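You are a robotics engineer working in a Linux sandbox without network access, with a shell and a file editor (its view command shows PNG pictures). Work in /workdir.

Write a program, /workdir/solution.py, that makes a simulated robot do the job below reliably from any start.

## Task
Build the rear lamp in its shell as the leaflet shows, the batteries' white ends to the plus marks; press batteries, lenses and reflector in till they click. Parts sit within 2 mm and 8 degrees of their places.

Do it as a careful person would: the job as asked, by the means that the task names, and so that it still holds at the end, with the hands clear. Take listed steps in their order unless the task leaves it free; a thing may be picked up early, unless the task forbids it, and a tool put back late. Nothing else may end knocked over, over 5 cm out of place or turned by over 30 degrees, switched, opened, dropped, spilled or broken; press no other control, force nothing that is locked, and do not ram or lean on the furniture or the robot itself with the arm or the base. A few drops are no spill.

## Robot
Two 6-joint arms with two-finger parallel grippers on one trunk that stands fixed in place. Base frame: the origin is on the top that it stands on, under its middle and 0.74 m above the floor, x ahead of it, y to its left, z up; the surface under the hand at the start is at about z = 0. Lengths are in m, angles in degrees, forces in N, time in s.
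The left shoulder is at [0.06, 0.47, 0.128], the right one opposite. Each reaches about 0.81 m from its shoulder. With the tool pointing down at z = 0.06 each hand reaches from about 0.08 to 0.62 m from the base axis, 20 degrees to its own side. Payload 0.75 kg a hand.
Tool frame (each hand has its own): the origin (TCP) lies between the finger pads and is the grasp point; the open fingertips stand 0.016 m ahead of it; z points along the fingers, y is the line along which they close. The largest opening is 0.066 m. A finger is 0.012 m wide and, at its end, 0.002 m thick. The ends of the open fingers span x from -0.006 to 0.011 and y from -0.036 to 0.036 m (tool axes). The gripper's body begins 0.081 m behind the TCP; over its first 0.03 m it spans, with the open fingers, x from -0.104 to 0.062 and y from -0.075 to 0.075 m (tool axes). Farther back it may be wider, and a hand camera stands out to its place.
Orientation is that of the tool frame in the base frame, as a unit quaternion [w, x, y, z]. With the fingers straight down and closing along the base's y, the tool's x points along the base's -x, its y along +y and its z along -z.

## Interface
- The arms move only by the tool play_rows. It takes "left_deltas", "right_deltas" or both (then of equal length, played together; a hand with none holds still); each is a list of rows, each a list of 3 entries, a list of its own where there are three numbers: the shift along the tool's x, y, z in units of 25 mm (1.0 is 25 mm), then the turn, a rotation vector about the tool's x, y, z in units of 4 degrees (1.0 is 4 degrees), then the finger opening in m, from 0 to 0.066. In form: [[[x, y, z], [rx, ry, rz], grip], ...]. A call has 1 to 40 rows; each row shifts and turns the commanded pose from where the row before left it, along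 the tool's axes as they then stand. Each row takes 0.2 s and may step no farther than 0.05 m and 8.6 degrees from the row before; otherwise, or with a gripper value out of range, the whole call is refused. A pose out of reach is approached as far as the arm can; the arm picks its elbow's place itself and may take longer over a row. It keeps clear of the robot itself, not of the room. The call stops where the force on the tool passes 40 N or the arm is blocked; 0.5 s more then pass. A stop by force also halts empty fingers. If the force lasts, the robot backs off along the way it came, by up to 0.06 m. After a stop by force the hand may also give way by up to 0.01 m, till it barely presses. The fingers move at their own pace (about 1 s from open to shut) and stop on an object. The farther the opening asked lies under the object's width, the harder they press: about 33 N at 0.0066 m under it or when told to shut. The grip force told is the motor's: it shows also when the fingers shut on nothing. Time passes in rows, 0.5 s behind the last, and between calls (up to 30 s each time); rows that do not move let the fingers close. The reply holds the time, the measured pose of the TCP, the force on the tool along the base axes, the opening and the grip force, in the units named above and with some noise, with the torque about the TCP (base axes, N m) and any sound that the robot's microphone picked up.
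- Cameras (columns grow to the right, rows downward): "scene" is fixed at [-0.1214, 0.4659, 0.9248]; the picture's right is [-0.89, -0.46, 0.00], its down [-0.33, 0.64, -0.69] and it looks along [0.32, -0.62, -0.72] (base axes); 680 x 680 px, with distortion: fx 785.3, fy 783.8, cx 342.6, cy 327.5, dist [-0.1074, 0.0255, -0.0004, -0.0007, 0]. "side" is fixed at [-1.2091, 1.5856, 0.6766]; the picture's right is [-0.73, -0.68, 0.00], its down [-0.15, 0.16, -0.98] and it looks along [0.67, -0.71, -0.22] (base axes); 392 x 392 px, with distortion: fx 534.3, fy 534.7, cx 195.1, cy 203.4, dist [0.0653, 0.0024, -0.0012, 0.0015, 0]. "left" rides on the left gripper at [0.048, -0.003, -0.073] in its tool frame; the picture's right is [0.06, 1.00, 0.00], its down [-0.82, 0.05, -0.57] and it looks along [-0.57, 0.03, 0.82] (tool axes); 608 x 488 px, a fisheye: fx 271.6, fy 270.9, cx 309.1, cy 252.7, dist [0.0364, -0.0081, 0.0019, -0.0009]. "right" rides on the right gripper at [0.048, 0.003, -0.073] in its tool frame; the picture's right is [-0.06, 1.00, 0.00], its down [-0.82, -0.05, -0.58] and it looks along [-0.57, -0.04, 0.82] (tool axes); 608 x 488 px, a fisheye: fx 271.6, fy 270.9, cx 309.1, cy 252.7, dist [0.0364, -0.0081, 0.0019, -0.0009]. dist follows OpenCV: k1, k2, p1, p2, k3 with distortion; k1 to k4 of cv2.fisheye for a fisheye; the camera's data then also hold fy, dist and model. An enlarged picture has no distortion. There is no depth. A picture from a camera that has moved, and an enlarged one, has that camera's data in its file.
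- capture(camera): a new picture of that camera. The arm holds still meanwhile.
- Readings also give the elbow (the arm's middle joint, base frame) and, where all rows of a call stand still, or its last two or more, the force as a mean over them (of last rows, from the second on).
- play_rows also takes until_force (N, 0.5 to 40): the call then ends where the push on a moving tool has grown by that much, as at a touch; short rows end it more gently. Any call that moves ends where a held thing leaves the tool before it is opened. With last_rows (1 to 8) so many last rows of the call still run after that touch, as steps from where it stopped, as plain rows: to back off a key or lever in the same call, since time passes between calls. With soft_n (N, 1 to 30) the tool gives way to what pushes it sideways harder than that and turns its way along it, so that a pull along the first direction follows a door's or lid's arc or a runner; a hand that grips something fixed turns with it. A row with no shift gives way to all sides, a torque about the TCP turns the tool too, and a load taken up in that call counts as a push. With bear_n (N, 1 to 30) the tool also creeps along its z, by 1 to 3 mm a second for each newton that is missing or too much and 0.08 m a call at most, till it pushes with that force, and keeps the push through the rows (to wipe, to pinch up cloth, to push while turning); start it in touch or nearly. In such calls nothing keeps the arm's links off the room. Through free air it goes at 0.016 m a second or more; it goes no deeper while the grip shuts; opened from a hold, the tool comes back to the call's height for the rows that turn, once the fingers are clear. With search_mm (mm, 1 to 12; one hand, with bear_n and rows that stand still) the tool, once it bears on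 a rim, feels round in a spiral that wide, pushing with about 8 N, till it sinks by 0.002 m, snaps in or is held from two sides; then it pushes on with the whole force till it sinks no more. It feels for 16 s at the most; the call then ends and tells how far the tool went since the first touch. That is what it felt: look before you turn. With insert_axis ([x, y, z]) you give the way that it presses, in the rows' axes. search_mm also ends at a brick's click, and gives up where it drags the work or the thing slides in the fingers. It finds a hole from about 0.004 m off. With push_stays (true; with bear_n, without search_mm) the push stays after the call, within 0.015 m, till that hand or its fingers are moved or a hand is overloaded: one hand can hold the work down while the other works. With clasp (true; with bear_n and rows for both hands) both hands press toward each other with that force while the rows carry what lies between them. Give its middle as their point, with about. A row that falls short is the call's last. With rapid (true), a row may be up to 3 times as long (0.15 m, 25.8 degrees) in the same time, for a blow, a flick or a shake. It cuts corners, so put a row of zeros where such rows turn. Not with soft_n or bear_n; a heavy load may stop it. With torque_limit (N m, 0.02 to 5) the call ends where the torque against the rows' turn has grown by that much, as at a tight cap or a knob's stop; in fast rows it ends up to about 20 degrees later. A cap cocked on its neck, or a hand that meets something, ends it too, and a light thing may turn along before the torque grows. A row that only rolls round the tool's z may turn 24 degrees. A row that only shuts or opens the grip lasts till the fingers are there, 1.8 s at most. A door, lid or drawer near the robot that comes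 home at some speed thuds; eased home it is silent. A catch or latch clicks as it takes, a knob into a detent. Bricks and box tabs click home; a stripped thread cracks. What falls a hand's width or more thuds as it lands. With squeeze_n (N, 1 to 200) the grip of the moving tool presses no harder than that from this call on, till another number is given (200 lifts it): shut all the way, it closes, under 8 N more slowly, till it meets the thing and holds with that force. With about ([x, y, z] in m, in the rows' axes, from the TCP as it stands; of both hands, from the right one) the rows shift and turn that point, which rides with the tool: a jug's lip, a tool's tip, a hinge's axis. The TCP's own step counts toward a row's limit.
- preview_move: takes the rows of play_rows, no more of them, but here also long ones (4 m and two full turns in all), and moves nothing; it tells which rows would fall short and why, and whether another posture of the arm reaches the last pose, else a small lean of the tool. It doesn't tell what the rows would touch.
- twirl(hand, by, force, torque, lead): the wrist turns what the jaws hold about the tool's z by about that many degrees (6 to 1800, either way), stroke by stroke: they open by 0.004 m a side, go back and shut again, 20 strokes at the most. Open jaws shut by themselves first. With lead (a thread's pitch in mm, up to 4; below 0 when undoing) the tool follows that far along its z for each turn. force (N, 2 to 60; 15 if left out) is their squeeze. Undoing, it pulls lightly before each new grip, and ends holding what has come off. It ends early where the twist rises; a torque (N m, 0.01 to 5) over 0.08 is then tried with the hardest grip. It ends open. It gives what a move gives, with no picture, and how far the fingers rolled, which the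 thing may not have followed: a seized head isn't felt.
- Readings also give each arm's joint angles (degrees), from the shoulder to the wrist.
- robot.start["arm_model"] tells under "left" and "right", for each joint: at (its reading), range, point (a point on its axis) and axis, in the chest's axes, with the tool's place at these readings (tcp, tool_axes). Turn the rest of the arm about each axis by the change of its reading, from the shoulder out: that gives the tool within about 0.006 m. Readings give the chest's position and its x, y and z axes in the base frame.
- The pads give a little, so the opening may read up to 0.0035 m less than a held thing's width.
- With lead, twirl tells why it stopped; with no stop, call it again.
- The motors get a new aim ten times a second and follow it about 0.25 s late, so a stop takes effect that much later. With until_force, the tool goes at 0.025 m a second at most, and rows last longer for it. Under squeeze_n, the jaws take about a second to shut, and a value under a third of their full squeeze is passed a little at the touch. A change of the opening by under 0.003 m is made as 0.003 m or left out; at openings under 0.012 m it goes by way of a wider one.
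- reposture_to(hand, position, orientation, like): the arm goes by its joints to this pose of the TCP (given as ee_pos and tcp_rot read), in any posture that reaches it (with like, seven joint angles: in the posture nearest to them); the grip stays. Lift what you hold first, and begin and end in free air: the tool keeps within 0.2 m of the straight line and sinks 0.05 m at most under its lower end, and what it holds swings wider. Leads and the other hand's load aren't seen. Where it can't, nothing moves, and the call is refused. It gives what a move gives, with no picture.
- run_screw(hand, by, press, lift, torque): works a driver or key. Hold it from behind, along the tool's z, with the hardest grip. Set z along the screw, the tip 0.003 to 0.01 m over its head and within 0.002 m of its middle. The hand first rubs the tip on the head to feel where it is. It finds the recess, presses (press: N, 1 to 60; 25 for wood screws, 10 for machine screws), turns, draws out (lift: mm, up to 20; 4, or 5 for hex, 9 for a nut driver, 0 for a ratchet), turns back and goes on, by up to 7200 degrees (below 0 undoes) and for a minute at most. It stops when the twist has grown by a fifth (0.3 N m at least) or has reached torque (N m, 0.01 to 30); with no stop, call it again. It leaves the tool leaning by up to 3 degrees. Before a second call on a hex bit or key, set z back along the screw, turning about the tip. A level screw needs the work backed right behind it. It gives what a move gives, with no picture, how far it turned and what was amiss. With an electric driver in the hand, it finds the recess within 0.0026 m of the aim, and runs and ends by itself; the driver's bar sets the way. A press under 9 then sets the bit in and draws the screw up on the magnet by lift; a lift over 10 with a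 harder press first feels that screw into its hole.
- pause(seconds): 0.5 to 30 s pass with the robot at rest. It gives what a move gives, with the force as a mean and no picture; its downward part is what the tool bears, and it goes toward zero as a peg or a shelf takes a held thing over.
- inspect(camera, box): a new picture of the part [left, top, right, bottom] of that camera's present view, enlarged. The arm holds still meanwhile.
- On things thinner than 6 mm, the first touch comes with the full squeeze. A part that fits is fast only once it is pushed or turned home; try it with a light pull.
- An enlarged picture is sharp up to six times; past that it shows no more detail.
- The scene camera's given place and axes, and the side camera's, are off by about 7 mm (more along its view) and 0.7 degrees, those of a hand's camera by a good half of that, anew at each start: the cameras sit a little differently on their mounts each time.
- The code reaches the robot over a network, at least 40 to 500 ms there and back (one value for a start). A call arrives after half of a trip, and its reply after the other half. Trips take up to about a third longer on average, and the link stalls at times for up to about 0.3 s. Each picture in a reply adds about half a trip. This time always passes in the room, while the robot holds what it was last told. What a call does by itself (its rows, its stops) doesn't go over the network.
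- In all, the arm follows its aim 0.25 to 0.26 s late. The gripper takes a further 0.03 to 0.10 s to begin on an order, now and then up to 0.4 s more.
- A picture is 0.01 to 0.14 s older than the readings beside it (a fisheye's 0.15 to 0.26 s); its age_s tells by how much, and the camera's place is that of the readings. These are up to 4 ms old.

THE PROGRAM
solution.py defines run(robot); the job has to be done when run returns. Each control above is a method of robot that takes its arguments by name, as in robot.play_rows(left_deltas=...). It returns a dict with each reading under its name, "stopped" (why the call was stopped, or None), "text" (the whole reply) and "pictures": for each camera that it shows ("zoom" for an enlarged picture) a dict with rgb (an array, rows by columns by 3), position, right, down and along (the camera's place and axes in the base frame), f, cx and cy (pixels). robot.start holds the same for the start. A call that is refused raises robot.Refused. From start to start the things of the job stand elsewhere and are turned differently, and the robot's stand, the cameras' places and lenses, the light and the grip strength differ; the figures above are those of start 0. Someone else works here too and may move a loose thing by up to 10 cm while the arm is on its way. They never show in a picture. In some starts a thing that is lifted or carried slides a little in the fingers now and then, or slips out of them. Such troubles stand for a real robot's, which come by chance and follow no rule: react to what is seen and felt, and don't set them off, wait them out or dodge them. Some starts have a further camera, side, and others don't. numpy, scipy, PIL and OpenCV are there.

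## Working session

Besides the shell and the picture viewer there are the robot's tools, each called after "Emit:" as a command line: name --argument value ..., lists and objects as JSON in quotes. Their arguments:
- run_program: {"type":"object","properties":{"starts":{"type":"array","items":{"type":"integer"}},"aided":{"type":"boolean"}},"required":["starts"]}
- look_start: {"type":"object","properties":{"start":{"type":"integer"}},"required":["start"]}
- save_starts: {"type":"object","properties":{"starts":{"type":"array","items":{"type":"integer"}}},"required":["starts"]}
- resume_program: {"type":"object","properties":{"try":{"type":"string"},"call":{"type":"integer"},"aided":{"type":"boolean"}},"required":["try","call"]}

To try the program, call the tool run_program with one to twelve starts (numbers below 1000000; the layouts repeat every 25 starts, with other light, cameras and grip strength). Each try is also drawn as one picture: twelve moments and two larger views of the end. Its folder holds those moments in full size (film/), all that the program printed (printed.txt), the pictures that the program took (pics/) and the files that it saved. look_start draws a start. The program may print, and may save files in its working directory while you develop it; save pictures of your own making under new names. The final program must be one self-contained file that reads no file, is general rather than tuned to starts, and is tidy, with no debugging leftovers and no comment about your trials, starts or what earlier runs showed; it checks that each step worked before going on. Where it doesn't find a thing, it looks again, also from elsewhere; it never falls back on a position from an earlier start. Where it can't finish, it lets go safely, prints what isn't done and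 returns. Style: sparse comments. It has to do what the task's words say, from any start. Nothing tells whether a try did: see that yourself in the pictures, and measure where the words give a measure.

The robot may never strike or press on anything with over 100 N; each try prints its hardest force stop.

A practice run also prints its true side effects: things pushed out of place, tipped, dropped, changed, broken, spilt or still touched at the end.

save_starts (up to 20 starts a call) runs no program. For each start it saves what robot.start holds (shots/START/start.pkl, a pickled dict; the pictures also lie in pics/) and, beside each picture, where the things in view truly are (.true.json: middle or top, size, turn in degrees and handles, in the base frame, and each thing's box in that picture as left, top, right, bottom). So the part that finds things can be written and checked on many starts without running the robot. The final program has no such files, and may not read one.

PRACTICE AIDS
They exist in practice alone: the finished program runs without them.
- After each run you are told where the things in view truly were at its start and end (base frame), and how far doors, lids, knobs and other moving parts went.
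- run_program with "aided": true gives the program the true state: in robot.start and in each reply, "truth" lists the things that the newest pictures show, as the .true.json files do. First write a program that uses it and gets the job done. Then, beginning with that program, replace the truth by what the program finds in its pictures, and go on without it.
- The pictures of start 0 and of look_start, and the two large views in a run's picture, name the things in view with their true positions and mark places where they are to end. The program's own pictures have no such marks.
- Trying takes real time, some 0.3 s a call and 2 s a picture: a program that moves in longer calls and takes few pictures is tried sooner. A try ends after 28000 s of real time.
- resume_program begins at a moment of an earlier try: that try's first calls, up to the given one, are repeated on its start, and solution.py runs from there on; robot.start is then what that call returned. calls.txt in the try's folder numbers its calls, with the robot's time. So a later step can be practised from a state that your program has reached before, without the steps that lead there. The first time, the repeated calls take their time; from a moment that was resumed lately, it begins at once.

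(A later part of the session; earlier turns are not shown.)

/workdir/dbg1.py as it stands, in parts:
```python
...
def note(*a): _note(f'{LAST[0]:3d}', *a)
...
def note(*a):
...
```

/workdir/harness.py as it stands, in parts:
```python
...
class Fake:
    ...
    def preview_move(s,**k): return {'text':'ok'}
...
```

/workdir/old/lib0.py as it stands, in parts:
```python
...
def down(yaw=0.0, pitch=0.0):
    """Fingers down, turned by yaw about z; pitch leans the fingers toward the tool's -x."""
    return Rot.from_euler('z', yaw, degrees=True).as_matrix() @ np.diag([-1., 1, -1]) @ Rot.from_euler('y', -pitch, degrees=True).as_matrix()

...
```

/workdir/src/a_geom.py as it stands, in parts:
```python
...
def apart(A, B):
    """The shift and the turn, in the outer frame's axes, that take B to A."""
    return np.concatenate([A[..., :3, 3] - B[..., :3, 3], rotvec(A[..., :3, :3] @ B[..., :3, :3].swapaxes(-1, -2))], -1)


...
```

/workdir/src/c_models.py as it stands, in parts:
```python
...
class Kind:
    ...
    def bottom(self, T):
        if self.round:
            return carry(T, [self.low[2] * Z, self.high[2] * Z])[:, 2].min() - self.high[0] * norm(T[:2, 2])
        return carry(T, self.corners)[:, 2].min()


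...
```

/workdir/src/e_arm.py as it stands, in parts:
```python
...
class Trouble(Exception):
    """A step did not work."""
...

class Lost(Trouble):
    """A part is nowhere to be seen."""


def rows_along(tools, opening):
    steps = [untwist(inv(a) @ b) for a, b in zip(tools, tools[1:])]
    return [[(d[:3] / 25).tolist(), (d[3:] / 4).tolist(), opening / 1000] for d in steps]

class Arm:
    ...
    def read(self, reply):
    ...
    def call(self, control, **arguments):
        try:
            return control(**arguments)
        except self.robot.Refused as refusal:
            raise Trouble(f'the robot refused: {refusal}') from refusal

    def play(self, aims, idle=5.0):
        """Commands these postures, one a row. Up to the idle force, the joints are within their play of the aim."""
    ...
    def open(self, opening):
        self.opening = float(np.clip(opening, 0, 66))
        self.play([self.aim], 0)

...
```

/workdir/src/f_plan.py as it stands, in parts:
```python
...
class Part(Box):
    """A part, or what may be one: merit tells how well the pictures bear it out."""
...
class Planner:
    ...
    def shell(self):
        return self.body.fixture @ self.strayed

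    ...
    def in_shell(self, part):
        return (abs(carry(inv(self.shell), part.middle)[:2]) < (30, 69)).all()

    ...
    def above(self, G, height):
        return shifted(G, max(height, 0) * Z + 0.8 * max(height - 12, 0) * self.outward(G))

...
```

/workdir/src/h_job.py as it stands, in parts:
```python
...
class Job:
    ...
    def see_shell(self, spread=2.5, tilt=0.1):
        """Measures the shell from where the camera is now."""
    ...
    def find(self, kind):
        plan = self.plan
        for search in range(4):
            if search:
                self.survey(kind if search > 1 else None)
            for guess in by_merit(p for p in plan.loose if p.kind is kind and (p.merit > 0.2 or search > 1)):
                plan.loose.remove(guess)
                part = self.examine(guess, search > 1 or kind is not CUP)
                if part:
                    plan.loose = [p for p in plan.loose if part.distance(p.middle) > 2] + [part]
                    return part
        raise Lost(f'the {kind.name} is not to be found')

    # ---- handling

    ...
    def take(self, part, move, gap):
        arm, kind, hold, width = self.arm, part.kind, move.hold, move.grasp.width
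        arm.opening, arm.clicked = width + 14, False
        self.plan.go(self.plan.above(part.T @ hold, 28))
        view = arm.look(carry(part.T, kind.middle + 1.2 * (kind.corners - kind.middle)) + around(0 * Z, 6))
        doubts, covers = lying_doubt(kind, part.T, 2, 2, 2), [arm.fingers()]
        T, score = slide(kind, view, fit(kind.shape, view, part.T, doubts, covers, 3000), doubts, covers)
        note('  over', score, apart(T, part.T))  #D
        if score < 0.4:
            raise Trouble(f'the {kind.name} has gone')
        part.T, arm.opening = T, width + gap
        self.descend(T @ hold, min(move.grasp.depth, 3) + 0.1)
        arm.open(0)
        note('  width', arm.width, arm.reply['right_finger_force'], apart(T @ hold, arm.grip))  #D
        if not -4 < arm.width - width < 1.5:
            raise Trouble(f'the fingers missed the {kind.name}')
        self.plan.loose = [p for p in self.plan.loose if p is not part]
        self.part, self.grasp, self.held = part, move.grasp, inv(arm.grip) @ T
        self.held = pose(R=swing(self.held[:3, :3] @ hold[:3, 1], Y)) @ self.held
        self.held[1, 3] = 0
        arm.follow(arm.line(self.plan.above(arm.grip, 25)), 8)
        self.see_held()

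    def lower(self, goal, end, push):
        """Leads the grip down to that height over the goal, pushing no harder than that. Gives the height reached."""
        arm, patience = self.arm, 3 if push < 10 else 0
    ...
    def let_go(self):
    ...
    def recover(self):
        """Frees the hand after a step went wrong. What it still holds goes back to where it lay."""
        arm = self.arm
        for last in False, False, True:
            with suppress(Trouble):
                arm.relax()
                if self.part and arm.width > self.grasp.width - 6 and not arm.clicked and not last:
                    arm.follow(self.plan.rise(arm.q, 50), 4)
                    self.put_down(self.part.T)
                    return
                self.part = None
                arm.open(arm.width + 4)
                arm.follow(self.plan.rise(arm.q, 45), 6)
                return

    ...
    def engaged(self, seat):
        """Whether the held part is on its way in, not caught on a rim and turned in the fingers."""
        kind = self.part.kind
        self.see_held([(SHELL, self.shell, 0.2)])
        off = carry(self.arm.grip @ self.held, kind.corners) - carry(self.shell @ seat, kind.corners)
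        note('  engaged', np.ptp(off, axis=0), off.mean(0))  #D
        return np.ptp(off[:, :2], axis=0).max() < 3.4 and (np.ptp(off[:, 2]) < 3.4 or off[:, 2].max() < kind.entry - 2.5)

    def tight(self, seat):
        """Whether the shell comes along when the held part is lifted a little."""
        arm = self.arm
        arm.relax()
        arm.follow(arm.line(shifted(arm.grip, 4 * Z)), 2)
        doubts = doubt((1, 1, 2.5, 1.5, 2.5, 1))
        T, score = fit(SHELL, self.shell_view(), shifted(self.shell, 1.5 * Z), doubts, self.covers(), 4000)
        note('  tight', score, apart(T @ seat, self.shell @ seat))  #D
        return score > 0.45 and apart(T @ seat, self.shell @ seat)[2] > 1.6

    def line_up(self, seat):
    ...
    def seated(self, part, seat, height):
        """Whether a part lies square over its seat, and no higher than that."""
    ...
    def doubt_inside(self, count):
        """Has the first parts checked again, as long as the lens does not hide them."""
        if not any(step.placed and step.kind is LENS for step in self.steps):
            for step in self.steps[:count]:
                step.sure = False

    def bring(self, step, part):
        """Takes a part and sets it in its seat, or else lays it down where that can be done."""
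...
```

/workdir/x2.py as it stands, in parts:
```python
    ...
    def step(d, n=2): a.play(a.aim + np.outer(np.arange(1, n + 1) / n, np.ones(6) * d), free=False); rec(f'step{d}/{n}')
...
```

```bash
cd /workdir && cat src/c_models.py src/f_plan.py
```

```text
# ---------------------------------------------------------------- the shell, the fingers and the parts

RIM, FLOOR, POCKET, LED = 10.0, 2.3, 13.75, 22.0


def shell_shape(fixture):
    """The shell, and with that weight the fixture that it has some play in. The origin is on the mat under its middle."""
    s = Shape(2.5)
    for i in (-1, 1):
        s.line((i * 29, -64, RIM), (i * 29, 64, RIM))
        s.line((-25, i * 68, RIM), (25, i * 68, RIM))
        s.line((i * 29, -45, 0), (i * 29, 45, 0))
        s.line((-12, i * 68, 0), (12, i * 68, 0))
        s.rect(i * 1.6, i * 25.9, -55, 55, RIM)
        s.rect(i * 1.6, i * 25.9, -55, 55, FLOOR, 0.3)
        s.rect(-19.8, 19.8, i * 58.2, i * 65, RIM)
        s.block(i * 25.9, i * 29, -66, 66, 0, RIM)
        s.block(-27, 27, i * 65, i * 68, 0, RIM)
        s.block(-29, 29, i * 55, i * 58.2, 0, RIM)
        for j in (-1, 1):
            s.circle((i * 25, j * 64, RIM), 4, 1, heading((i, j)) - 45, 90)
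            corners = np.array([(29, 45, 0), (41, 45, 0), (41, 80, 0), (12, 80, 0), (12, 68.5, 0)]) * (i, j, 1)
            for a, b in zip(corners, corners[1:]):
                s.line(a + 6 * Z, b + 6 * Z, fixture)
                s.line(a, b, fixture / 2)
            for a in corners:
                s.line(a, a + 6 * Z, fixture / 2)
            s.block(i * 29, i * 41, j * 45, j * 80, 0, 6)
            s.block(i * 12, i * 41, j * 68.5, j * 80, 0, 6)
    for y, half in ((-48.7, 1.5), (0, 1.8), (48.7, 1.5)):
        s.box(-POCKET - 4.1, -POCKET + 4.1, y - half, y + half, FLOOR, 14, 1, 0, 0)
    s.block(-1.6, 1.6, -55, 55, 0, RIM)
    s.block(-29, 29, -66, 66, 0, FLOOR)
    for y in (-38, 44):
        s.circle((POCKET, y, 6), 3.3, 0.5)
    return s


def finger_corners(opening, back):
    """Both fingers' cross sections that far behind their tips, in the grip's frame."""
    corners = FINGER_TIP + FINGER_TAPER * back + (0, opening / 2, 0)
    return np.array([corners, corners * (1, -1, 1)])


def finger_edges(opening):
    s = Shape(1.5)
    for k in (-1, 1):
        a, b, back, outer, front = (np.array([(5.15, -0.09, 0), (-5.15, -0.2, -0.47), (-19.4, 3.83, -40),
                                              (5.25, 3.32, -3.54), (12.76, 19.45, -40)]) + (0, opening / 2, 0)) * (1, k, 1)
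        for ends in ((a, b), (b, back), (outer, front)):
            s.line(*ends)
    return s


def finger_solids(opening):
    s = Shape(1)
    for tip, root in zip(finger_corners(opening, 0), finger_corners(opening, 70)):
        s.hull(np.r_[tip, root])
    return s


def board_shape():
    s = Shape(1.5)
    s.box(-49, 49, -8.5, 8.5, 0, 1.6, 1, 0, 0.5)
    s.box(-5.9, 5.9, -5.9, 5.9, 1.6, 8.5, 2, 1, 1)
    s.box(34, 39, -5, 5, 1.6, 2.7, 1.5, 0, 0.3)
    s.box(-47.5, -41.9, -5, 5, 1.6, 3.4, 1.5, 0, 0.5)
    s.cylinder(0, 0, 2.25, 8.5, 11.6)
    for z in (8.5, 11.6):
        s.circle((0, 0, z), 2.25, 0.7)
    for x in (-LED, LED):
        s.cylinder(x, 0, 2.47, 1.6, 6.35)
        s.circle((x, 0, 1.6), 2.47)
        s.domes.append((np.array([x, 0, 6.35]), 2.47))
    for x in (-38, 44):
        s.circle((x, 0, 1.6), 1.86, 1.5)
    return s


def cup_shape():
    s = Shape(0.8)
    s.rods.append((0 * Z, 10 * Z, 7.8, 0.5))
    for z, r, weight in ((10, 7.8, 1), (10, 6.94, 1), (0, 7.8, 0.35), (2.2, 2.75, 1.8), (0, 2.75, 0.3)):
        s.circle((0, 0, z), r, weight)
    wall = np.array([(2.9, 0, 0), (7.8, 0, 0), (7.8, 0, 10), (7.25, 0, 10), (2.9, 0, 2.2)])
    for a in range(0, 360, 30):
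        s.hull(np.r_[wall @ turn(Z, a), wall @ turn(Z, a + 31)])
    return s


def button_shape():
    s = Shape(0.8)
    s.cylinder(0, 0, 5.8, 0, 10.5)
    for z, r in ((0, 2.4), (0, 5.8), (10.5, 5.8), (12, 4.6)):
        s.circle((0, 0, z), r)
    return s


def battery_shape():
    """z points to the white end."""
    s = Shape(1.0)
    s.cylinder(0, 0, 5.15, -22.1, 20.9)
    for z in (-22.1, 11.1, 20.9):
        s.circle((0, 0, z), 5.15, 2)
    return s


def prism(step, levels, ends=1.0):
    """A chamfered box; each level gives half its length and width, its height and its weight."""
    s = Shape(step)
    rings = np.array([[(i * x, j * y, z) for i, j in CORNERS] for x, y, z, _ in levels])
    for ring, level in zip(rings, levels):
        for k in range(4):
            s.line(ring[k - 1], ring[k], level[3] * (1 if k % 2 else ends))
    s.hull(rings.reshape(-1, 3))
    return s, rings


def lens_shape():
    s, _ = prism(2, ((54.6, 11.8, 0, 0.5), (54.3, 11.57, 20.6, 1), (52.9, 10.15, 22, 0.3)), 2)
    s.circle((0, 0, 22), 6.5, 2)
    return s


def reflector_shape():
    return prism(2, ((54.5, 11.75, 0, 0.5), (54.15, 11.45, 20.4, 1), (52.5, 9.85, 22, 0.4)), 2)[0]


def side_lens_shape():
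    """The narrower chamfer is the lead-in at the foot."""
    s, rings = prism(1.2, ((18.73, 2.27, -11, 1), (19.65, 3.2, -9.8, 1), (19.65, 3.2, 9.53, 1), (18.45, 1.98, 11, 1)))
    for a, b in zip(rings[:-1].reshape(-1, 3), rings[1:].reshape(-1, 3)):
        s.line(a, b)
    return s


class Grasp:
    """A way to hold a part of that width there: the fingers close along an aim's y, and their tips go that deep past it.
    The hand may pitch freely, and take any of the spins about the part's z."""

    def __init__(self, width, spins, aims, depth, costs=0):
        self.width, self.spins, self.depth = width, np.array(spins), depth
        holds = np.array([aim @ pose(R=hand_down(0, pitch)) @ pose(depth * Z) for aim in aims for pitch in PITCHES])
        self.holds = np.array([pose(R=turn(Z, spin)) @ holds for spin in spins])
        self.costs = np.repeat(costs + np.zeros(len(aims)), len(PITCHES))


@dataclass(eq=False)
class Kind:
    """A kind of part: its looks, how it lies, how it is held and how it goes in."""
    name: str
    shape: Shape
    size: tuple           # half its length and width, its lowest and highest z
    colour: str           # None for a mirror
    patch: tuple          # half sizes of its coloured patch from above
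    fold: int             # the turn about z after which it is the same
    rests: tuple          # directions that may point up as it lies, the usual one first
    grasps: tuple         # the first is for fitting it, others only for taking it to a better place
    lean: float           # how far the hand may lean when it puts the part in
    entry: float          # how far above its seat it begins to engage
    hover: float = 21     # how far above its seat it is clear of all the other parts
    release: float = 0    # how far above its seat it is let go; below zero the fingers push it home
    press: tuple = None   # for a part that clicks: finger opening and turn to press on its top
    gap: float = 4.5      # how far the fingers can open in the shell

    def __post_init__(self):
        x, y, low, high = self.size
        self.low, self.high = np.array([-x, -y, low]), np.array([x, y, high])
        self.middle, self.round, self.long = (self.low + self.high) / 2, self.fold < 90, x > 40
        self.corners = np.array(list(product(*zip(self.low, self.high))))
        self.level = 0.8 * np.ptp(self.corners @ self.rests[0])

    def bottom(self, T):
        if self.round:
            return carry(T, [self.low[2] * Z, self.high[2] * Z])[:, 2].min() - self.high[0] * norm(T[:2, 2])
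        return carry(T, self.corners)[:, 2].min()


def at(*heights):
    return [pose(height * Z) for height in heights]


ANY = range(0, 360, 15)
END_ON = [pose(R=turn(X, 90)), pose(R=turn(X, -90))]
OFF_CENTRE = Grasp(23.6, (0, 180), [pose((x, 0, 16)) for x in (-20, 20, -40, 40)], 5, (0.7, 0.7, 1.2, 1.2))

BOARD = Kind('circuit board', board_shape(), (49, 8.5, 0, 9), 'green', (49, 8), 360, (Z,),
             (Grasp(11.8, (0, 90, 180, 270), at(6), 2),), lean=20, entry=7)
CUP = Kind('mirror cup', cup_shape(), (7.8, 7.8, 0, 10), None, (7, 7), 15, (Z, X, -Z),
           (Grasp(15.6, ANY, at(6.8), 3),), lean=50, entry=7.5)
BUTTON = Kind('button', button_shape(), (5.8, 5.8, 0, 12), 'yellow', (5, 5), 15, (Z, X, -Z),
              (Grasp(11.6, ANY, at(7.5), 3),), lean=50, entry=4.5)
BATTERY = Kind('battery', battery_shape(), (5.2, 5.2, -22, 22), 'green', (16, 5), 15, (X,),
               (Grasp(10.3, ANY, at(0, -8, 8), 2.5, (0, 1.3, 1.3)), Grasp(44.3, ANY, END_ON, 2.5, 1)),
               lean=20, entry=8, release=-2, press=(16, 0))
LENS = Kind('lamp lens', lens_shape(), (54.5, 11.8, 0, 22), 'red', (54, 12), 180, (Z,),
            (Grasp(23.6, (0, 180), at(17), 5), OFF_CENTRE), lean=20, entry=8, hover=31, release=-2, press=(50, 0))
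REFLECTOR = Kind('reflector', reflector_shape(), (54.5, 11.8, 0, 22), 'red', (54, 12), 180, (Z,),
                 (Grasp(23.6, (0, 180), at(18.5), 3), OFF_CENTRE), lean=20, entry=9, hover=31, release=3, press=(50, 0), gap=2.4)
SIDE = Kind('side lens', side_lens_shape(), (19.6, 3.2, -11, 11), 'orange', (19, 11), 180, (Y, Z, -Z),
            (Grasp(39.3, (90, 270), at(4.3), 2.5), Grasp(22, (0, 180), END_ON, 2.5, 0.7)),
            lean=50, entry=8.5, hover=31, release=1.5, press=(14, 90))
KINDS = LENS, REFLECTOR, BOARD, SIDE, BATTERY, BUTTON, CUP
SHELL, FIXTURE = shell_shape(0), shell_shape(1)
# The blocks on the mat, from the fixture's middle: x, y, half length, half width and height.
BLOCKS = ([(-19.5, y, 15, 2, 6) for y in (119, 131, 169, 181)] + [(-107.5, y, 12, 3, 8) for y in (101, 156.3)]
          + [(x, y, 10, 2.5, 8) for x in (-68, -112) for y in (-129.5, -159.5)]
          + [(26.5 * x, 62.5 * y, 14.5, 17.5, 6) for x, y in CORNERS])

BOARD_SEAT = pose((POCKET, 0, 7.6), turn(Z, 90))
ON_BOARD = [(CUP, pose((-LED, 0, 1.6))), (CUP, pose((LED, 0, 1.6))), (BUTTON, pose((0, 0, 8.5)))]


@dataclass(eq=False)
class Step:
    kind: Kind
    seat: np.ndarray      # in the shell's frame
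    placed: bool = False  # a part has been left there
    sure: bool = False    # and has been seen or heard to sit right
    tries: int = 10


def leaflet():
    return [Step(BOARD, BOARD_SEAT), *(Step(kind, BOARD_SEAT @ seat) for kind, seat in ON_BOARD),
            *(Step(BATTERY, pose((-POCKET, side * 24.5, 11.5), turn(X, 90))) for side in (-1, 1)),
            Step(LENS, pose((POCKET, 0, 2.7), turn(Z, 90))), Step(REFLECTOR, pose((-POCKET, 0, 2.7), turn(Z, 90))),
            *(Step(SIDE, pose((0, side * 61.6, 13.6))) for side in (-1, 1))]


# ---------------------------------------------------------------- choosing postures and ways

class Box:
    """Something in the way, which the fingers keep room from."""

    def __init__(self, T, low, high, room):
        self.T, self.low, self.high, self.room = T, np.array(low), np.array(high), room

    @property
    def middle(self):
        return carry(self.T, (self.low + self.high) / 2)

    def distance(self, points):
        out = abs(carry(inv(self.T), points) - (self.low + self.high) / 2) - (self.high - self.low) / 2
        return norm(np.maximum(out, 0), axis=-1) + np.minimum(out.max(-1), 0)


class Part(Box):
    """A part, or what may be one: merit tells how well the pictures bear it out."""

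    def __init__(self, kind, T, merit=1.0, room=5):
        super().__init__(T, kind.low, kind.high, room)
        self.kind, self.merit = kind, merit


@dataclass
class Move:
    cost: float = np.inf
    grasp: Grasp = None
    hold: np.ndarray = None  # the grip in the part's frame
    end: np.ndarray = None   # where the part goes


def trunk_gap(G):
    """How far the hand is from the trunk, a foot with a post that leans backward."""
    x, y, z = np.moveaxis(carry(G, OUTLINE), -1, 0)
    return (np.hypot(x + 0.58 * np.maximum(z - 100, 0), y) - np.interp(z, (45, 70, 110), (58, 46, 32))).min(-1)


class Planner:
    """Keeps the hand clear of the table, the parts, the robot's own posts and the leaflets behind the mat."""

    def __init__(self, arm, steps):
        self.arm, self.body, self.steps = arm, arm.body, steps
        self.fixed, self.loose, self.strayed = [], [], pose()

    @property
    def shell(self):
        return self.body.fixture @ self.strayed

    @property
    def fitted(self):
        return [Part(step.kind, self.shell @ step.seat, room=2) for step in self.steps if step.placed]

    @property
    def likely(self):
        return [part for part in self.loose if part.merit > 0.3]

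    def in_shell(self, part):
        return (abs(carry(inv(self.shell), part.middle)[:2]) < (30, 69)).all()

    def clearance(self, G):
        points = carry(G, BULK)
        gaps = [points[..., 2] - 5, norm(points[..., :2] - self.arm.chain.points[0, :2], axis=-1) - 75]
        if self.body.fixture is not None:
            x, y, z = np.moveaxis(carry(inv(self.body.fixture), points), -1, 0)
            gaps[0] = z
            gaps += [np.maximum(z - 30, np.maximum(abs(x) - 30, abs(y) - 70)), 0.9 * (self.back - 30 - points[..., 0]) + 0.45 * z]
        return np.minimum(np.min(gaps + [part.distance(points) for part in self.likely], axis=(0, -1)), trunk_gap(G))

    @property
    def back(self):
        """Where the leaflets stand."""
        return self.body.fixture[0, 3] + 190

    def costs(self, G):
        """The postures for a stack of grip poses, and how awkward each is."""
        q, room = self.body.reach(G)
        gap = self.clearance(G)
        elbow = q[..., 2] - np.clip(q[..., 2], STRETCHED, FOLDED)
        cost = np.maximum(1 - room / 15, 0) + 2 * np.maximum(1 - gap / 30, 0) ** 2 + (elbow / 15) ** 2
        return q, np.where((room > 2) & (gap > 6), cost, np.inf)

    def outward(self, G):
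        """Away from the arm's own base or the trunk: of length one close to them, and nil farther off."""
        base, trunk = (G[:3, 3] - self.arm.chain.points[0]) * (1, 1, 0), G[:3, 3] * (1, 1, 0)
        return unit(base) * ramp(norm(base), 220, 150) + unit(trunk) * ramp(norm(trunk), 170, 110)

    def above(self, G, height):
        return shifted(G, max(height, 0) * Z + 0.8 * max(height - 12, 0) * self.outward(G))

    def rise(self, q, height):
        """The postures from q up to that height. A stretched arm gets there by its shoulder."""
        G = self.body.grip(q)
        if q[2] > STRETCHED:
            with suppress(Unreachable):
                return self.arm.line(self.above(G, height - G[2, 3]), q)
        return [q - (0, max(height - G[2, 3], 0) / 9, 0, 0, 0, 0)]

    def allows(self, G):
        """Asks the robot whether it can come down to G, with room to spare from its own body."""
        near = shifted(G, -8 * self.outward(G))
        down = self.body.reach(np.array([self.above(near, height) for height in (60, 28, 12, 0)]))[0]
        over = np.linspace(self.arm.q, down[0], 5)[1:-1]
        return max(self.arm.preview(np.r_[over, down]), default=0) <= len(over)

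    def way(self, postures):
        """Through these postures by the joints, at an even height."""
        path = np.concatenate([np.linspace(a, b, int(abs(b - a).max() / 4) + 2)[1:] for a, b in zip(postures, postures[1:])])
        G = self.body.grip(path)
        ends = self.body.grip(np.array([postures[0], postures[-1]]))[:, 2, 3]
        G[:, 2, 3] = np.maximum(G[:, 2, 3], np.linspace(*ends, len(path) + 1)[1:])
        lifted, reached = self.body.solve(G, path)
        return list(np.where(reached[:, None], lifted, path)), self.clearance(G).min()

    def go(self, G):
        """Up, over and down to G."""
        arm = self.arm
        q, room = self.body.reach(G)
        if room < 0 or self.clearance(G) < 0:
            raise Unreachable('out of reach')
        now = arm.grip
        if norm(apart(G, now)[[0, 1, 3, 4, 5]]) < 12 and abs(q - arm.q).max() < 60:
            arm.follow(arm.line(G), 10)
            return
        up, down = self.rise(arm.q, TRAVEL), [q] + self.rise(q, TRAVEL)
        over, gap = self.way([up[-1], down[-1]])
        if gap < min(20, self.clearance(np.array([now, G])).min() - 2):
            hub = self.body.reach(pose(np.r_[MIDDLE, 115], hand_down(0)))[0]
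            over = self.way([up[-1], np.r_[hub[:5], up[-1][5]], np.r_[hub[:5], q[5]], down[-1]])[0]
        arm.follow(up + over + down[-2::-1])

    def gaze(self, point, distance, pitch=0, yaw=None):
        """Goes where the camera sees the point from about that far, clear of the fingers."""
        options = np.array(list(product(range(-180, 180, 15), pitch + np.array([0, 15, -15, 30, -30, -45]), (1, 1.25, 1.6))))
        G = np.array([pose(point, hand_down(y, p)) @ pose(-CAMERA - far * distance * turn(Y, -8) @ Z) for y, p, far in options])
        q, cost = self.costs(G)
        yaws, pitches, far = options.T
        cost += abs(pitches - pitch) / 15 + 10 * (far - 1) + np.where((G[:, 2, 3] < 38) | (q[:, 2] > FOLDED), np.inf, 0)
        cost += abs(q - self.arm.q).max(1) / 200 if yaw is None else abs(wrap(yaws - yaw)) / 30
        if not np.isfinite(cost.min()):
            raise Unreachable('nowhere to look from')
        self.go(G[cost.argmin()])

    def hold_costs(self, part, grasp, lean, taking):
        """The holds of a part where it lies (taking) or where it is to go, and how awkward each is."""
        G = part.T @ grasp.holds
        tips = carry(G, FINGER_TIP[:2])[..., 2].min(-1) - abs(G[..., 2, 1]) * grasp.width / 2
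        G[..., 2, 3] += np.maximum(part.kind.bottom(part.T) + 0.7 - tips, 0) * taking
        tilt = np.degrees(np.arccos(np.clip(-G[..., 2, 2], -1, 1)))
        camera_low = -np.degrees(np.arcsin(G[..., 2, 0].clip(-1, 1)))
        able = (tilt < lean + 1) & (abs(G[..., 2, 1]) < 0.42) & (taking | (camera_low < 21))
        cost = np.where(able, (tilt / 30) ** 2 + 8 * abs(G[..., 2, 1]) + grasp.costs, np.inf)
        if able.any():
            cost[able] += self.costs(G[able])[1] + self.costs(shifted(G[able], 35 * Z))[1] / 2
        if able.any() and (taking or lean > 20):
            cost[able] += self.crowding(part, grasp, G[able])
        return G, cost

    def crowding(self, part, grasp, G):
        """How much the things around a part are in the fingers' way."""
        corners = np.concatenate([finger_corners(grasp.width + gap, back)
                                  for gap, back in ((1, 0), (6, 0), (6, 7), (6, 14), (6, 22))])
        fingers = carry(G, np.r_[corners, (corners + np.roll(corners, 1, 1)) / 2].reshape(-1, 3))
        others = self.fixed + self.likely + [p for p in self.fitted if p.kind is not BOARD]
        if not self.in_shell(part):
            others.append(Box(self.shell, (-29, -68, 0), (29, 68, RIM), 3))
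        elif part.kind is CUP and self.steps[0].placed:
            others.append(Box(self.shell @ BOARD_SEAT, (-5.9, -5.9, 0), (5.9, 5.9, 11.6), 6))
        return sum(6 * np.clip(1 - other.distance(fingers).min(-1) / other.room, 0, 2) ** 2
                   for other in others if other is not part and other.distance(part.middle) < 40 + part.high.max())

    def best_move(self, part, goal, grasp, lean, ask=True):
        """The hold that best suits both taking a part and putting it at the goal."""
        G, take = self.hold_costs(part, grasp, 52, True)
        put = self.hold_costs(Part(part.kind, goal), grasp, lean, False)[1]
        turns = grasp.spins[None] - grasp.spins[:, None]
        cost = np.where((turns % part.kind.fold == 0)[..., None], take[:, None] + put[None], np.inf)
        if part.kind is BOARD:
            cost[1::2] += 0.5
        for _ in range(80):
            a, b, k = np.unravel_index(cost.argmin(), cost.shape)
            if not ask or np.isinf(cost.min()) or self.allows(G[a, k]):
                return Move(cost.min(), grasp, inv(part.T) @ G[a, k], goal @ pose(R=turn(Z, turns[a, b])))
            cost[a, :, k] = np.inf
        return Move()

    def best_stage(self, part, goal, spots):
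        """The move that lays a part down so that it can be taken for its goal, and the cost of the move after it."""
        kind, stages, best, least = part.kind, [], (Move(), np.inf), np.inf
        for spot, up in product(spots, kind.rests[:2 if kind.round else 1]):
            for yaw in range(0, 360, 360 if kind.round and up[2] else 20):
                T = resting(kind, up, spot, yaw)
                stages.append((self.best_move(Part(kind, T), goal, kind.grasps[0], kind.lean, False).cost, T))
        for grasp, (after, T) in product(kind.grasps, sorted(stages, key=lambda stage: stage[0])):
            if after + 2 * grasp.costs.min() < least and after + self.best_move(part, T, grasp, 50, False).cost < least:
                move = self.best_move(part, T, grasp, 50)
                if after + move.cost < least:
                    best, least = (move, after), after + move.cost - 0.1
        return best
```

```bash
cd /workdir && cat src/a_geom.py src/d_kin.py; cat dbg0.py dbg1.py; ls runs | tail -15; cat runs/037*/printed.txt | head -50
```

```text
"""Builds the rear lamp with the right arm, guided by its hand camera.

Edge models of the shell and the parts are fitted to enlarged pictures. Views of the shell calibrate the arm; then each
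part is found, measured in the fingers, set in, and checked by sight and by its click. Lengths are in mm, angles in degrees.
"""
import re
from contextlib import suppress
from dataclasses import dataclass
from itertools import chain, product

import cv2
import numpy as np
from scipy import ndimage
from scipy.optimize import least_squares
from scipy.spatial import ConvexHull
from scipy.spatial.transform import Rotation

X, Y, Z = np.eye(3)
norm = np.linalg.norm

# For each joint: a middling angle, the lag from friction, the droop, and the least step worth making.
READY = np.array([0.0, -5, 95, 0, 90, 0])
PLAY = np.array([0.12, 0.72, 0.32, 0.14, 0.12, 0.15])
SAG = np.array([0, 0.8, -0.2, -0.4, 0.1, 0])
FINE = np.array([0.04, 0.05, 0.05, 0.08, 0.08, 0.15])
STRETCHED, FOLDED = 55.0, 130.0

# The hand's shape, measured from the point between its fingertips.
FINGERTIPS = (3.8, 0, 16)
FINGER_TIP = np.array([(5.15, -0.1, 0), (-5.15, -0.1, 0), (-5.15, 1.5, 0), (5.15, 1.5, 0)])
FINGER_TAPER = np.array([(0.22, 0.075, -1), (-0.36, 0.095, -1), (-0.36, 0.36, -1), (0.21, 0.42, -1)])
CAMERA = np.array([44.0, 0, -88.5])
BULK = np.array([(x, y * side, z) for side in (-1, 1) for x, y, z in (
    (62, 21, -97), (50, 21, -85), (70, 21, -125), (15, 75, -97), (-15, 75, -97),
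    (-60, 21, -120), (-108, 21, -127), (-129, 21, -166), (0, 40, -215))], float)
OUTLINE = np.r_[BULK, [(x, y * side, z) for side in (-1, 1) for x, y, z in (
    (0, 28, 0), (0, 46, -40), (0, 48, -97), (-35, 0, -97), (0, 40, -150))]]

# The height to travel at, and the places on the bench to look at.
TRAVEL = 60.0
MIDDLE = np.array([290.0, -210])
SURVEY = MIDDLE + [(0, 0), (0, 190), (-150, 150), (-150, -30), (-40, -190), (140, -200), (140, 0), (130, 190)]
OUTSKIRTS = MIDDLE + [(40, -320), (-190, 60), (-70, 310), (90, 300)]

CORNERS = ((1, 1), (-1, 1), (-1, -1), (1, -1))
PITCHES = np.arange(-180, 180, 5)


# ---------------------------------------------------------------- poses

def unit(v):
    return v / (norm(v, axis=-1, keepdims=True) + 1e-12)


def ramp(value, low, high):
    return np.clip((value - low) / (high - low), 0, 1)


def turn(axis, degrees):
    return Rotation.from_rotvec(np.radians(degrees) * np.asarray(axis, float)).as_matrix()


def rotvec(R):
    return np.degrees(Rotation.from_matrix(R).as_rotvec())


def rigid(R):
    return Rotation.from_matrix(R).as_matrix()


def pose(p=(0, 0, 0), R=np.eye(3)):
    T = np.eye(4)
    T[:3, :3], T[:3, 3] = R, p
    return T


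def inv(T):
    return pose(-T[:3, :3].T @ T[:3, 3], T[:3, :3].T)


def carry(T, points):
    points = np.asarray(points, float)
    if T.ndim > 2:
        return points @ T[..., :3, :3].swapaxes(-1, -2) + T[..., None, :3, 3]
    return points @ T[:3, :3].T + T[:3, 3]


def twist(d):
    return pose(d[:3], turn(d[3:], 1))


def untwist(T):
    return np.r_[T[:3, 3], rotvec(T[:3, :3])]


def apart(A, B):
    """The shift and the turn, in the outer frame's axes, that take B to A."""
    return np.concatenate([A[..., :3, 3] - B[..., :3, 3], rotvec(A[..., :3, :3] @ B[..., :3, :3].swapaxes(-1, -2))], -1)


def shifted(T, d):
    return pose(d) @ T


def camera_pose(picture):
    return pose(1000 * np.array(picture['position']), rigid(np.array([picture[k] for k in ('right', 'down', 'along')]).T))


def around(point, radius):
    return point + radius * np.array([(x, y, z) for x, y in CORNERS for z in (-0.5, 0.5)])


def hand_down(yaw, pitch=0.0):
    """Fingers down; a positive pitch lowers the hand camera, a negative one the bracket opposite."""
    return turn(Z, yaw) @ np.diag([-1.0, 1, -1]) @ turn(Y, -pitch)


def heading(v):
    return np.degrees(np.arctan2(v[1], v[0]))


def angle(a, b):
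    return np.degrees(np.arccos(np.clip(unit(a) @ unit(b), -1, 1)))


def swing(a, b):
    """The least rotation that takes direction a to direction b."""
    return turn(unit(np.cross(a, b)), angle(a, b))


def wrap(degrees):
    return (degrees + 180) % 360 - 180


# ---------------------------------------------------------------- kinematics

class Chain:
    """An arm's six joints as the robot's model gives them. Works on stacks of postures, too."""

    def __init__(self, start, side):
        model = start['arm_model'][side]
        self.used = [j for j, (low, high) in enumerate(model['range']) if high > low]
        chest = np.array(start['chest position'])
        self.axes = unit(np.array(model['axis'])[self.used])
        self.points = 1000 * (np.array(model['point'])[self.used] + chest)
        self.at, self.limits = np.array(model['at'])[self.used], np.array(model['range'])[self.used]
        self.tool = pose(1000 * (np.array(model['tcp']) + chest), rigid(np.array(model['tool_axes']).T))
        self.screws = np.zeros((6, 4, 4))
        self.screws[:, :3, :3] = np.cross(np.eye(3), self.axes[:, None])
        self.screws[:, :3, 3] = np.cross(self.points, self.axes)

    def links(self, q):
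        t = np.radians(q - self.at)[..., None, None]
        links = np.eye(4) + np.sin(t) * self.screws + (1 - np.cos(t)) * (self.screws @ self.screws)
        for j in range(1, 6):
            links[..., j, :, :] = links[..., j - 1, :, :] @ links[..., j, :, :]
        return links

    def forward(self, q):
        return self.links(q)[..., 5, :, :] @ self.tool

    def jacobian(self, q, point):
        links = self.links(q)
        axes = (links[..., :3, :3] @ self.axes[..., None])[..., 0]
        points = (links[..., :3, :3] @ self.points[..., None])[..., 0] + links[..., :3, 3]
        return np.concatenate([np.radians(np.cross(axes, point[..., None, :] - points)), axes], -1).swapaxes(-1, -2)

    def solve(self, T, q):
        """The postures near q that reach T, and whether they do."""
        for _ in range(30):
            now = self.forward(q)
            miss = apart(T, now)
            if abs(miss).max() < 0.005:
                break
            J = self.jacobian(q, now[..., :3, 3])
            Jt = J.swapaxes(-1, -2)
            step = np.linalg.solve(Jt @ J + 1e-3 * np.eye(6), Jt @ miss[..., None])[..., 0]
            q = q + step * 20 / np.maximum(abs(step).max(-1, keepdims=True), 20)
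        return q, abs(miss).max(-1) < 0.05

    def reach(self, T):
        """The elbow-up postures that reach T, and how far they keep from the joints' limits and the straight wrist."""
        q = np.tile(READY, T.shape[:-2] + (1,))
        out = T[..., :3, 3] - 200 * T[..., :3, 2] - self.points[0]
        q[..., 0] = np.degrees(np.arctan2(out[..., 1], out[..., 0]))
        q[..., 5] = rotvec(self.forward(q)[..., :3, :3].swapaxes(-1, -2) @ T[..., :3, :3])[..., 2]
        q, reached = self.solve(T, q)
        q = wrap(q)
        room = np.minimum(q - self.limits[:, 0], self.limits[:, 1] - q).min(-1)
        return q, np.where(reached, np.minimum(room, np.minimum(q[..., 4] - 15, q[..., 2] - 18)), -90)


class Body:
    """The arm as it truly is: joint offsets, camera mount and the fixture's place, from views of the shell in it."""

    DOUBT = np.array([2.5] * 6 + [4, 4, 4, 0.8, 0.8, 0.8] + [40, 40, 2, 0.2, 0.2, 10])

    def __init__(self, joints, mount):
        self.chain, self.given_mount, self.mount = joints, mount, mount
        self.offset, self.views = np.zeros(6), []
        self.fixture = self.first_seen = None
        self.fingers = inv(mount) @ pose(FINGERTIPS)

    def camera(self, q):
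        return self.chain.forward(q + self.offset) @ self.mount

    def grip(self, q):
        return self.camera(q) @ self.fingers

    def reach(self, G):
        q, room = self.chain.reach(G @ inv(self.mount @ self.fingers))
        return q - self.offset, room

    def solve(self, G, q):
        q, reached = self.chain.solve(G @ inv(self.mount @ self.fingers), q + self.offset)
        return q - self.offset, reached

    def learn(self, q, seen):
        """Takes in a view: the shell's pose in the camera's frame at the posture q."""
        self.views.append((q, seen))
        qs, seen = (np.array(column) for column in zip(*self.views))

        def misses(x):
            x = x * self.DOUBT
            found = self.chain.forward(qs + x[:6]) @ self.given_mount @ twist(x[6:12]) @ seen
            miss = apart(found, self.first_seen @ twist(x[12:])) / np.repeat([0.5, 0.25], 3)
            return np.r_[(miss / (1 + (miss ** 2).mean(1, keepdims=True) / 9) ** 0.25).ravel(), x / self.DOUBT]

        x = least_squares(misses, np.zeros(18), method='lm').x * self.DOUBT
        self.offset, self.mount = x[:6], self.given_mount @ twist(x[6:12])
        self.fixture = self.first_seen @ twist(x[12:])
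import os, time
TRUTH, KIN = {}, []
np.set_printoptions(precision=2, suppress=True, linewidth=200)
def note(*a):
    with open('log.txt', 'a') as f:
        f.write(' '.join(f'{x:.2f}' if isinstance(x, float) else str(x) for x in a) + '\n')

_fit, _n = fit, [0]
def fit(shape, view, guess, doubts, covers=(), tries=1500):
    T, score = _fit(shape, view, guess, doubts, covers, tries)
    if not hasattr(view, 'no'):
        _n[0] += 1; view.no = _n[0]; view.fits = []
    view.fits.append((score, shape, T, covers))
    im = (255 * (view.rgb[..., ::-1] / 255.) ** 0.75).astype(np.uint8)
    k = 608 / len(im); im = cv2.resize(im, (608, 608), interpolation=cv2.INTER_CUBIC)
    best = {}
    for f in view.fits:
        if f[0] >= best.get(id(f[1]), (0,))[0]: best[id(f[1])] = f
    for j, (sc, sh, TT, cov) in enumerate(sorted(best.values(), key=lambda f: -f[0])[:2]):
        uv = visible_edges(sh, inv(view.camera) @ TT, view, [(c, inv(view.camera) @ w, g) for c, w, g in cov])[0]
        for p in uv: cv2.circle(im, tuple(np.rint(((p + 0.5) * k - 0.5) * 16).astype(int)), 14, [(0, 255, 255), (255, 0, 255)][j], -1, cv2.LINE_AA, 4)
        cv2.putText(im, f'{view.no} {sc:.2f}', (5, 40 + 22 * j), 0, 0.7, (0, 0, 255), 2)
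    cv2.imwrite(f'o{view.no:03d}.jpg', im)
    note(f'      [{view.no}]', end := '') if False else None
    LAST[0] = view.no
    return T, score
LAST = [0]
_note = note
def note(*a): _note(f'{LAST[0]:3d}', *a)
def finish(job):
    np.save('kin.npy', KIN)
    note('END', job.arm.reply['time_s'])
    if job.body.fixture is not None:
        with suppress(Trouble): job.plan.gaze(job.body.fixture[:3, 3], 200, 15, 0); job.see_shell()
_see_held = Job.see_held
def see_held(self, covers=()):
    look = self.arm.look
    def spy(points):
        v = look(points)
        if self.part.kind.long:
            import pickle
            pickle.dump(dict(rgb=v.rgb, f=v.f, cx=v.centre[0], cy=v.centre[1], camera=v.camera, grip=self.arm.grip, held=self.held, kind=self.part.kind.name, width=self.arm.width, shell=self.shell if covers else None), open(f'held{_n[0] + 1:03d}.pkl', 'wb'))
        return v
    self.arm.look = spy
    try: _see_held(self, covers)
    finally: del self.arm.look
Job.see_held = see_held
_note2 = note
def note(*a):
    _note2(*a)
    if a[0] in ('  fitted', '  engaged', 'TROUBLE', '  shell') and TRUTH.get('now') and NAME[0]:
        th = TRUTH['now']; S = [t for t in th if t['name'] == 'lamp shell']
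        if S:
            near = [(t['name'].split()[-1][:4], (1000 * (np.array(t['centre']) - S[0]['centre'])).round().astype(int).tolist(), round(t.get('tilt', 0))) for t in th if t['name'].split()[-1] in ('board', 'cup', 'button', 'battery', 'lens', 'reflector')]
            bad = [n for n in near if abs(n[1][0]) < 40 and abs(n[1][1]) < 75 and n[1][2] < 22 and n[0] in ('boar', 'cup', 'butt') and (n[2] > 5 or abs(n[1][0] - 14) > 1)]
            if bad != NAME[1]: _note2('      ODD', bad)
            NAME[1] = bad
NAME = [1, []]
035_start35
035_start36
035_start37
035_start38
036_start15
036_start16
036_start17
036_start18
036_start19
036_start20
036_start21
036_start22
036_start23
036_start24
037_start20
['3.80 times; it has an f, cx and cy of its own'] ['stopped', 'text', 'time_s', 'left_ee_pos', 'left_tcp_rot', 'left_wrist_force', 'left_ft_torque', 'left_width', 'left_finger_force', 'left_joint angles', 'left_elbow', 'right_ee_pos', 'right_tcp_rot', 'right_wrist_force', 'right_ft_torque', 'right_width', 'right_finger_force', 'right_joint angles', 'right_elbow', 'chest position', 'chest axes', 'heard', '3.80 times; it has an f, cx and cy of its own', 'truth', 'pictures', 'arm_model']
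['time_s: 439.8', 'right_ee_pos: [0.3145, -0.1825, 0.0291]', 'right_tcp_rot: [-0.102, -0.679, 0.724, -0.059]', 'right_wrist_force: [0.7, 0.3, 7.0]', 'right_mean force: [0.18, 0.05, 7.33]', 'right_ft_torque: [-0.26, 0.1, 0.02]', 'right_width: 0.009', 'right_finger_force: 33.0', 'right_joint angles: [51.2, 23.0, 0.0, 98.8, -5.4, 71.0, -32.9]', 'right_elbow: [0.1678, -0.336, 0.3809]']
['time_s: 440.9', 'right_ee_pos: [0.3145, -0.1825, 0.029]', 'right_tcp_rot: [-0.102, -0.679, 0.724, -0.059]', 'right_wrist_force: [1.2, 0.9, 6.9]', 'right_mean force: [0.13, 0.31, 7.1]', 'right_ft_torque: [-0.27, 0.1, -0.04]', 'right_width: 0.009', 'right_finger_force: 32.8', 'right_joint angles: [51.2, 23.0, 0.0, 98.8, -5.4, 70.9, -32.9]', 'right_elbow: [0.1678, -0.336, 0.3809]']
[('battery', [0.317, -0.185, 0.016]), ('battery', [0.317, -0.234, 0.016]), ('lamp shell', [0.331, -0.209, 0.011])]
```

```bash
cd /workdir && cat solution.py; sed -n 255,275p runs/036_start20/calls.txt | cut -c1-300; grep -h "REPLY" runs/035_start3*/log.txt | sed 's/^ *[0-9]* *//' | sed 's/[0-9.]\+/N/g' | sort | uniq -c | sort -rn | head -30
```

```text
def run(robot):
    print([l for l in robot.start.get('text', '').split('\n') if not l.startswith(('left_', 'chest'))], list(robot.start))
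    for _ in range(2):
        r = robot.pause(seconds=0.5)
        print([l for l in r['text'].split('\n') if not l.startswith(('left_', 'chest'))])
    print([(t['name'], t['centre']) for t in robot.capture(camera='right').get('truth', []) if t['name'] in ('battery', 'lamp shell')])
255 423.0 s play_rows
256 424.9 s play_rows
257 426.7 s play_rows
258 426.9 s inspect
259 427.2 s inspect
260 429.1 s play_rows
261 431.0 s play_rows
262 432.8 s play_rows
263 434.7 s play_rows
264 436.5 s play_rows
265 438.4 s play_rows
266 438.5 s inspect
267 440.5 s play_rows
268 442.4 s play_rows
269 444.3 s play_rows
270 446.1 s play_rows
271 448.0 s play_rows
272 449.9 s play_rows
273 451.7 s play_rows
274 453.4 s play_rows
275 454.6 s play_rows
     24 REPLY ['heard: snap'] None
```

```bash
cd /workdir && cat > solution.py <<'E'
def run(robot):
    print(repr(robot.start.get('heard')), repr(robot.start['text']))
    r = robot.inspect(camera='right', box=[200, 150, 400, 350])
    print(repr(r.get('heard')), repr(r['text']))
    r = robot.preview_move(right_deltas=[[[0,0,-0.1],[0,0,0],0.0]])
    print({k: v for k, v in r.items()})
E
grep -h "REPLY" runs/0[23]*/log.txt | sed 's/^ *[0-9]* *//' | sed 's/[0-9.]\+/N/g' | sort | uniq -c | sort -rn | head -30 | cut -c1-300
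```

```text
    279 REPLY ['heard: snap'] None
      4 REPLY ['stopped in row N (right hand): the force on the tool passed its limit at N N (the readings are from after the stop); the commanded pose is now the measured one'] stopped in row N (right hand): the force on the tool passed its limit at N N (the readings are from after the stop); the c
      2 REPLY ['stopped in row N (right hand): the held thing left the tool; the commanded pose is now the measured one'] stopped in row N (right hand): the held thing left the tool; the commanded pose is now the measured one
      2 REPLY ['heard: pop'] None
      1 REPLY ['heard: snap', 'stopped in row N (right hand): the force on the tool passed its limit at N N (the readings are from after the stop); the commanded pose is now the measured one'] stopped in row N (right hand): the force on the tool passed its limit at N N (the readings are from after t
```

Emit:
resume_program --try "036_start20" --call 266

```text
start 20: the program ran to its end; ended at 439 s after 2 calls; force stops 0; side effects: lamp cell is still touched; picture: runs/038_start20/film.png
truly, at the start (base frame, m): circuit board middle [0.169, -0.211, 0.006], turned -83.0 degrees; mirror cup middle [0.252, -0.276, 0.009], turned 45.0 degrees; mirror cup middle [0.406, -0.25, 0.009], turned -71.0 degrees; lamp button middle [0.264, -0.074, 0.01], turned -161.0 degrees; battery middle [0.218, -0.355, 0.014], turned -90.0 degrees; side lens middle [0.407, -0.187, 0.007], turned -48.0 degrees; battery middle [0.332, -0.348, 0.009], turned -67.0 degrees; side lens middle [0.437, -0.405, 0.007], turned -78.0 degrees; lamp lens middle [0.421, -0.085, 0.015], turned -68.0 degrees; reflector middle [0.296, -0.427, 0.014], turned -21.0 degrees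; new jockey wheel middle [0.238, 0.355, 0.015], turned -90.0 degrees; cage plate middle [0.44, 0.222, 0.014], turned -90.0 degrees; new jockey wheel middle [0.238, 0.27, 0.015], turned -90.0 degrees; leaflet middle [0.629, 0.25, 0.133], turned -90.0 degrees; thumb nut middle [0.277, 0.188, 0.013], turned -90.0 degrees; sixteen-tooth cog middle [0.168, 0.71, 0.021], turned -90.0 degrees
truly, at the end (base frame, m): circuit board middle [0.344, -0.209, 0.018], turned -90.0 degrees; mirror cup middle [0.344, -0.231, 0.019], turned -63.0 degrees; mirror cup middle [0.344, -0.187, 0.019], turned 163.0 degrees; lamp button middle [0.344, -0.209, 0.027], turned -166.0 degrees; battery middle [0.317, -0.185, 0.017], turned -90.0 degrees; side lens middle [0.407, -0.187, 0.007], turned -48.0 degrees; battery middle [0.317, -0.234, 0.016], turned -90.0 degrees; side lens middle [0.437, -0.405, 0.007], turned -78.0 degrees; lamp lens middle [0.421, -0.085, 0.015], turned -68.0 degrees; reflector middle [0.296, -0.427, 0.014], turned -21.0 degrees; lamp shell middle [0.331, -0.209, 0.011], turned -90.0 degrees; scrap tray middle [0.295, 0.082, 0.011], turned -90.0 degrees; new jockey wheel middle [0.238, 0.355, 0.015], turned -90.0 degrees; worn jockey wheel middle [0.47, 0.053, 0.003], turned -90.0 degrees; leaflet middle [0.613, -0.231, 0.133], turned -87.0 degrees; cage plate middle [0.44, 0.222, 0.014], turned -90.0 degrees
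'snap' '3.80 times; it has an f, cx and cy of its own'
None '2.76 times; it has an f, cx and cy of its own'
{'stopped': None, 'text': 'every row is in reach', 'every row is in reach': '', 'pictures': {}}
```

```bash
cd /workdir && python3 - <<'E'
import re
def sub(f, a, b):
    s = open(f).read(); assert s.count(a) == 1, (f, a, s.count(a)); open(f, 'w').write(s.replace(a, b))
f = 'src/e_arm.py'
sub(f, '''class Lost(Trouble):
    """A part is nowhere to be seen."""
''', '''class Lost(Trouble):
    """A part is nowhere to be seen."""


class Fast(Trouble):
    """A part holds fast in the shell."""
''')
sub(f, '''        for sound in re.findall(r'\\b(?:snap|pop)\\b', reply.get('text', '')):
            self.clicked = sound == 'snap'
''', '')
sub(f, '''        try:
            return control(**arguments)
        except self.robot.Refused as refusal:
            raise Trouble(f'the robot refused: {refusal}') from refusal
''', '''        """Any reply may bring a sound: a snap is a part's click, a pop is a part that comes out again."""
        try:
            reply = control(**arguments)
        except self.robot.Refused as refusal:
            raise Trouble(f'the robot refused: {refusal}') from refusal
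        for sound in re.findall(r'\\b(?:snap|pop)\\b', f"{reply.get('heard')} {reply.get('text')}"):
            self.clicked = sound == 'snap'
        if reply.get('heard') and 'time_s' not in reply: note('   HEARD', reply['heard'], repr(reply['text']))  #D
        return reply
''')
f = 'src/h_job.py'
sub(f, '''        self.plan.go(self.plan.above(part.T @ hold, 28))
''', '''        self.plan.go(self.plan.above(part.T @ hold, 28))
        if kind.press and self.plan.in_shell(part):
            self.see_shell()
''')
sub(f, '''        self.held[1, 3] = 0
''', '''        self.held[1, 3] = 0
        if self.stuck():
            self.step.placed = True
            self.let_go()
            raise Fast(f'the {kind.name} holds fast in the shell')
''')
sub(f, '''                if self.part and arm.width > self.grasp.width - 6 and not arm.clicked and not last:
''', '''                if self.part and arm.width > self.grasp.width - 6 and not (last or arm.clicked or self.stuck()):
''')
sub(f, '''        note('  engaged', np.ptp(off, axis=0), off.mean(0))  #D
        return np.ptp(off[:, :2], axis=0).max() < 3.4 and (np.ptp(off[:, 2]) < 3.4 or off[:, 2].max() < kind.entry - 2.5)
''', '''        note('  engaged', np.ptp(off, axis=0), off.mean(0))  #D
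        level = np.ptp(off[:, 2]) < 3.4 or off[:, 2].max() < kind.entry - 2.5
        return self.arm.clicked or level and np.ptp(off[:, :2], axis=0).max() < 3.4
''')
sub(f, '''        return score > 0.45 and apart(T @ seat, self.shell @ seat)[2] > 1.6
''', '''        return arm.clicked or score > 0.45 and apart(T @ seat, self.shell @ seat)[2] > 1.6

    def stuck(self):
        """Whether the held part is in the shell and stays there under a light pull. The hand then goes back down."""
        grip, kind = self.arm.grip, self.part.kind
        T = inv(self.shell) @ grip @ self.held
        inside = kind.press and kind.bottom(T) < RIM and self.plan.in_shell(Part(kind, grip @ self.held))
        if not (inside and self.tight(T)):
            return False
        self.lower(grip, 0, 7)
        return True
''')
sub(f, '''        finally:
            step.placed = True
            self.doubt_inside(4 if in_shell''', '''        finally:
            step.placed, step.sure = True, bool(kind.press and self.arm.clicked)
            self.doubt_inside(4 if in_shell''')
sub(f, '''            if part:
                self.bring(step, part)
''', '''            try:
                if part:
                    self.bring(step, part)
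            except Fast:
                step.sure = not pushes and self.seated(part, seat, 2)
''')
E
git diff 2>/dev/null | head -0; cat x9.py x11.py; grep -n "def secure" -A32 src/h_job.py
```

```text
_eng = Job.engaged
_once = set()
def engaged(self, seat):
    r = _eng(self, seat)
    if self.part.kind.press and self.step not in _once:
        _once.add(self.step); return False
    return r
Job.engaged = engaged

_bm = Planner.best_move
FORCE = [False]
def best_move(self, part, goal, grasp, lean, ask=True):
    if FORCE[0] and grasp is part.kind.grasps[0] and any(p is part for p in self.loose):
        return Move()
    return _bm(self, part, goal, grasp, lean, ask)
Planner.best_move = best_move
_bring = Job.bring
_forced = set()
def bring(self, step, part):
    FORCE[0] = len(step.kind.grasps) > 1 and step not in _forced
    _forced.add(step)
    try: _bring(self, step, part)
    finally: FORCE[0] = False
Job.bring = bring
433:    def secure(self, step):
434-        """Checks the part in its seat and presses it till it clicks. One that sits wrongly is taken out again."""
435-        arm, kind, seat = self.arm, step.kind, step.seat
436-        step.placed, pushes = False, [28, 34]
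437-        try:
438-            for yaw in 0, 70, -70:
439-                part = self.see_fitted(kind, seat, yaw)
440-                while kind.press and pushes and not arm.clicked and self.seated(part, seat, 5):
441-                    self.press(part, pushes.pop(0))
442-                    part = self.see_fitted(kind, seat, yaw)
443-                step.sure = arm.clicked if kind.press else self.seated(part, seat, 2)
444-                if step.sure or not pushes:
445-                    break
446-        finally:
447-            step.placed = True
448-        if not step.sure:
449-            note('TROUBLE', kind.name, 'did not seat')  #D
450-            step.placed, step.tries = False, step.tries - 1
451-            try:
452-                if part:
453-                    self.bring(step, part)
454-            except Fast:
455-                step.sure = not pushes and self.seated(part, seat, 2)
456-        elif kind is BOARD:
457-            for later, (_, seat) in zip(self.steps[1:], ON_BOARD):
458-                later.seat = pose((*carry(inv(self.plan.shell) @ part.T, seat[:3, 3])[:2], later.seat[2, 3]))
459-
460-    def build(self):
461-        park_left(self.robot)
462-        self.find_shell()
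463-        self.calibrate()
464-        self.survey()
465-        while self.left:
```

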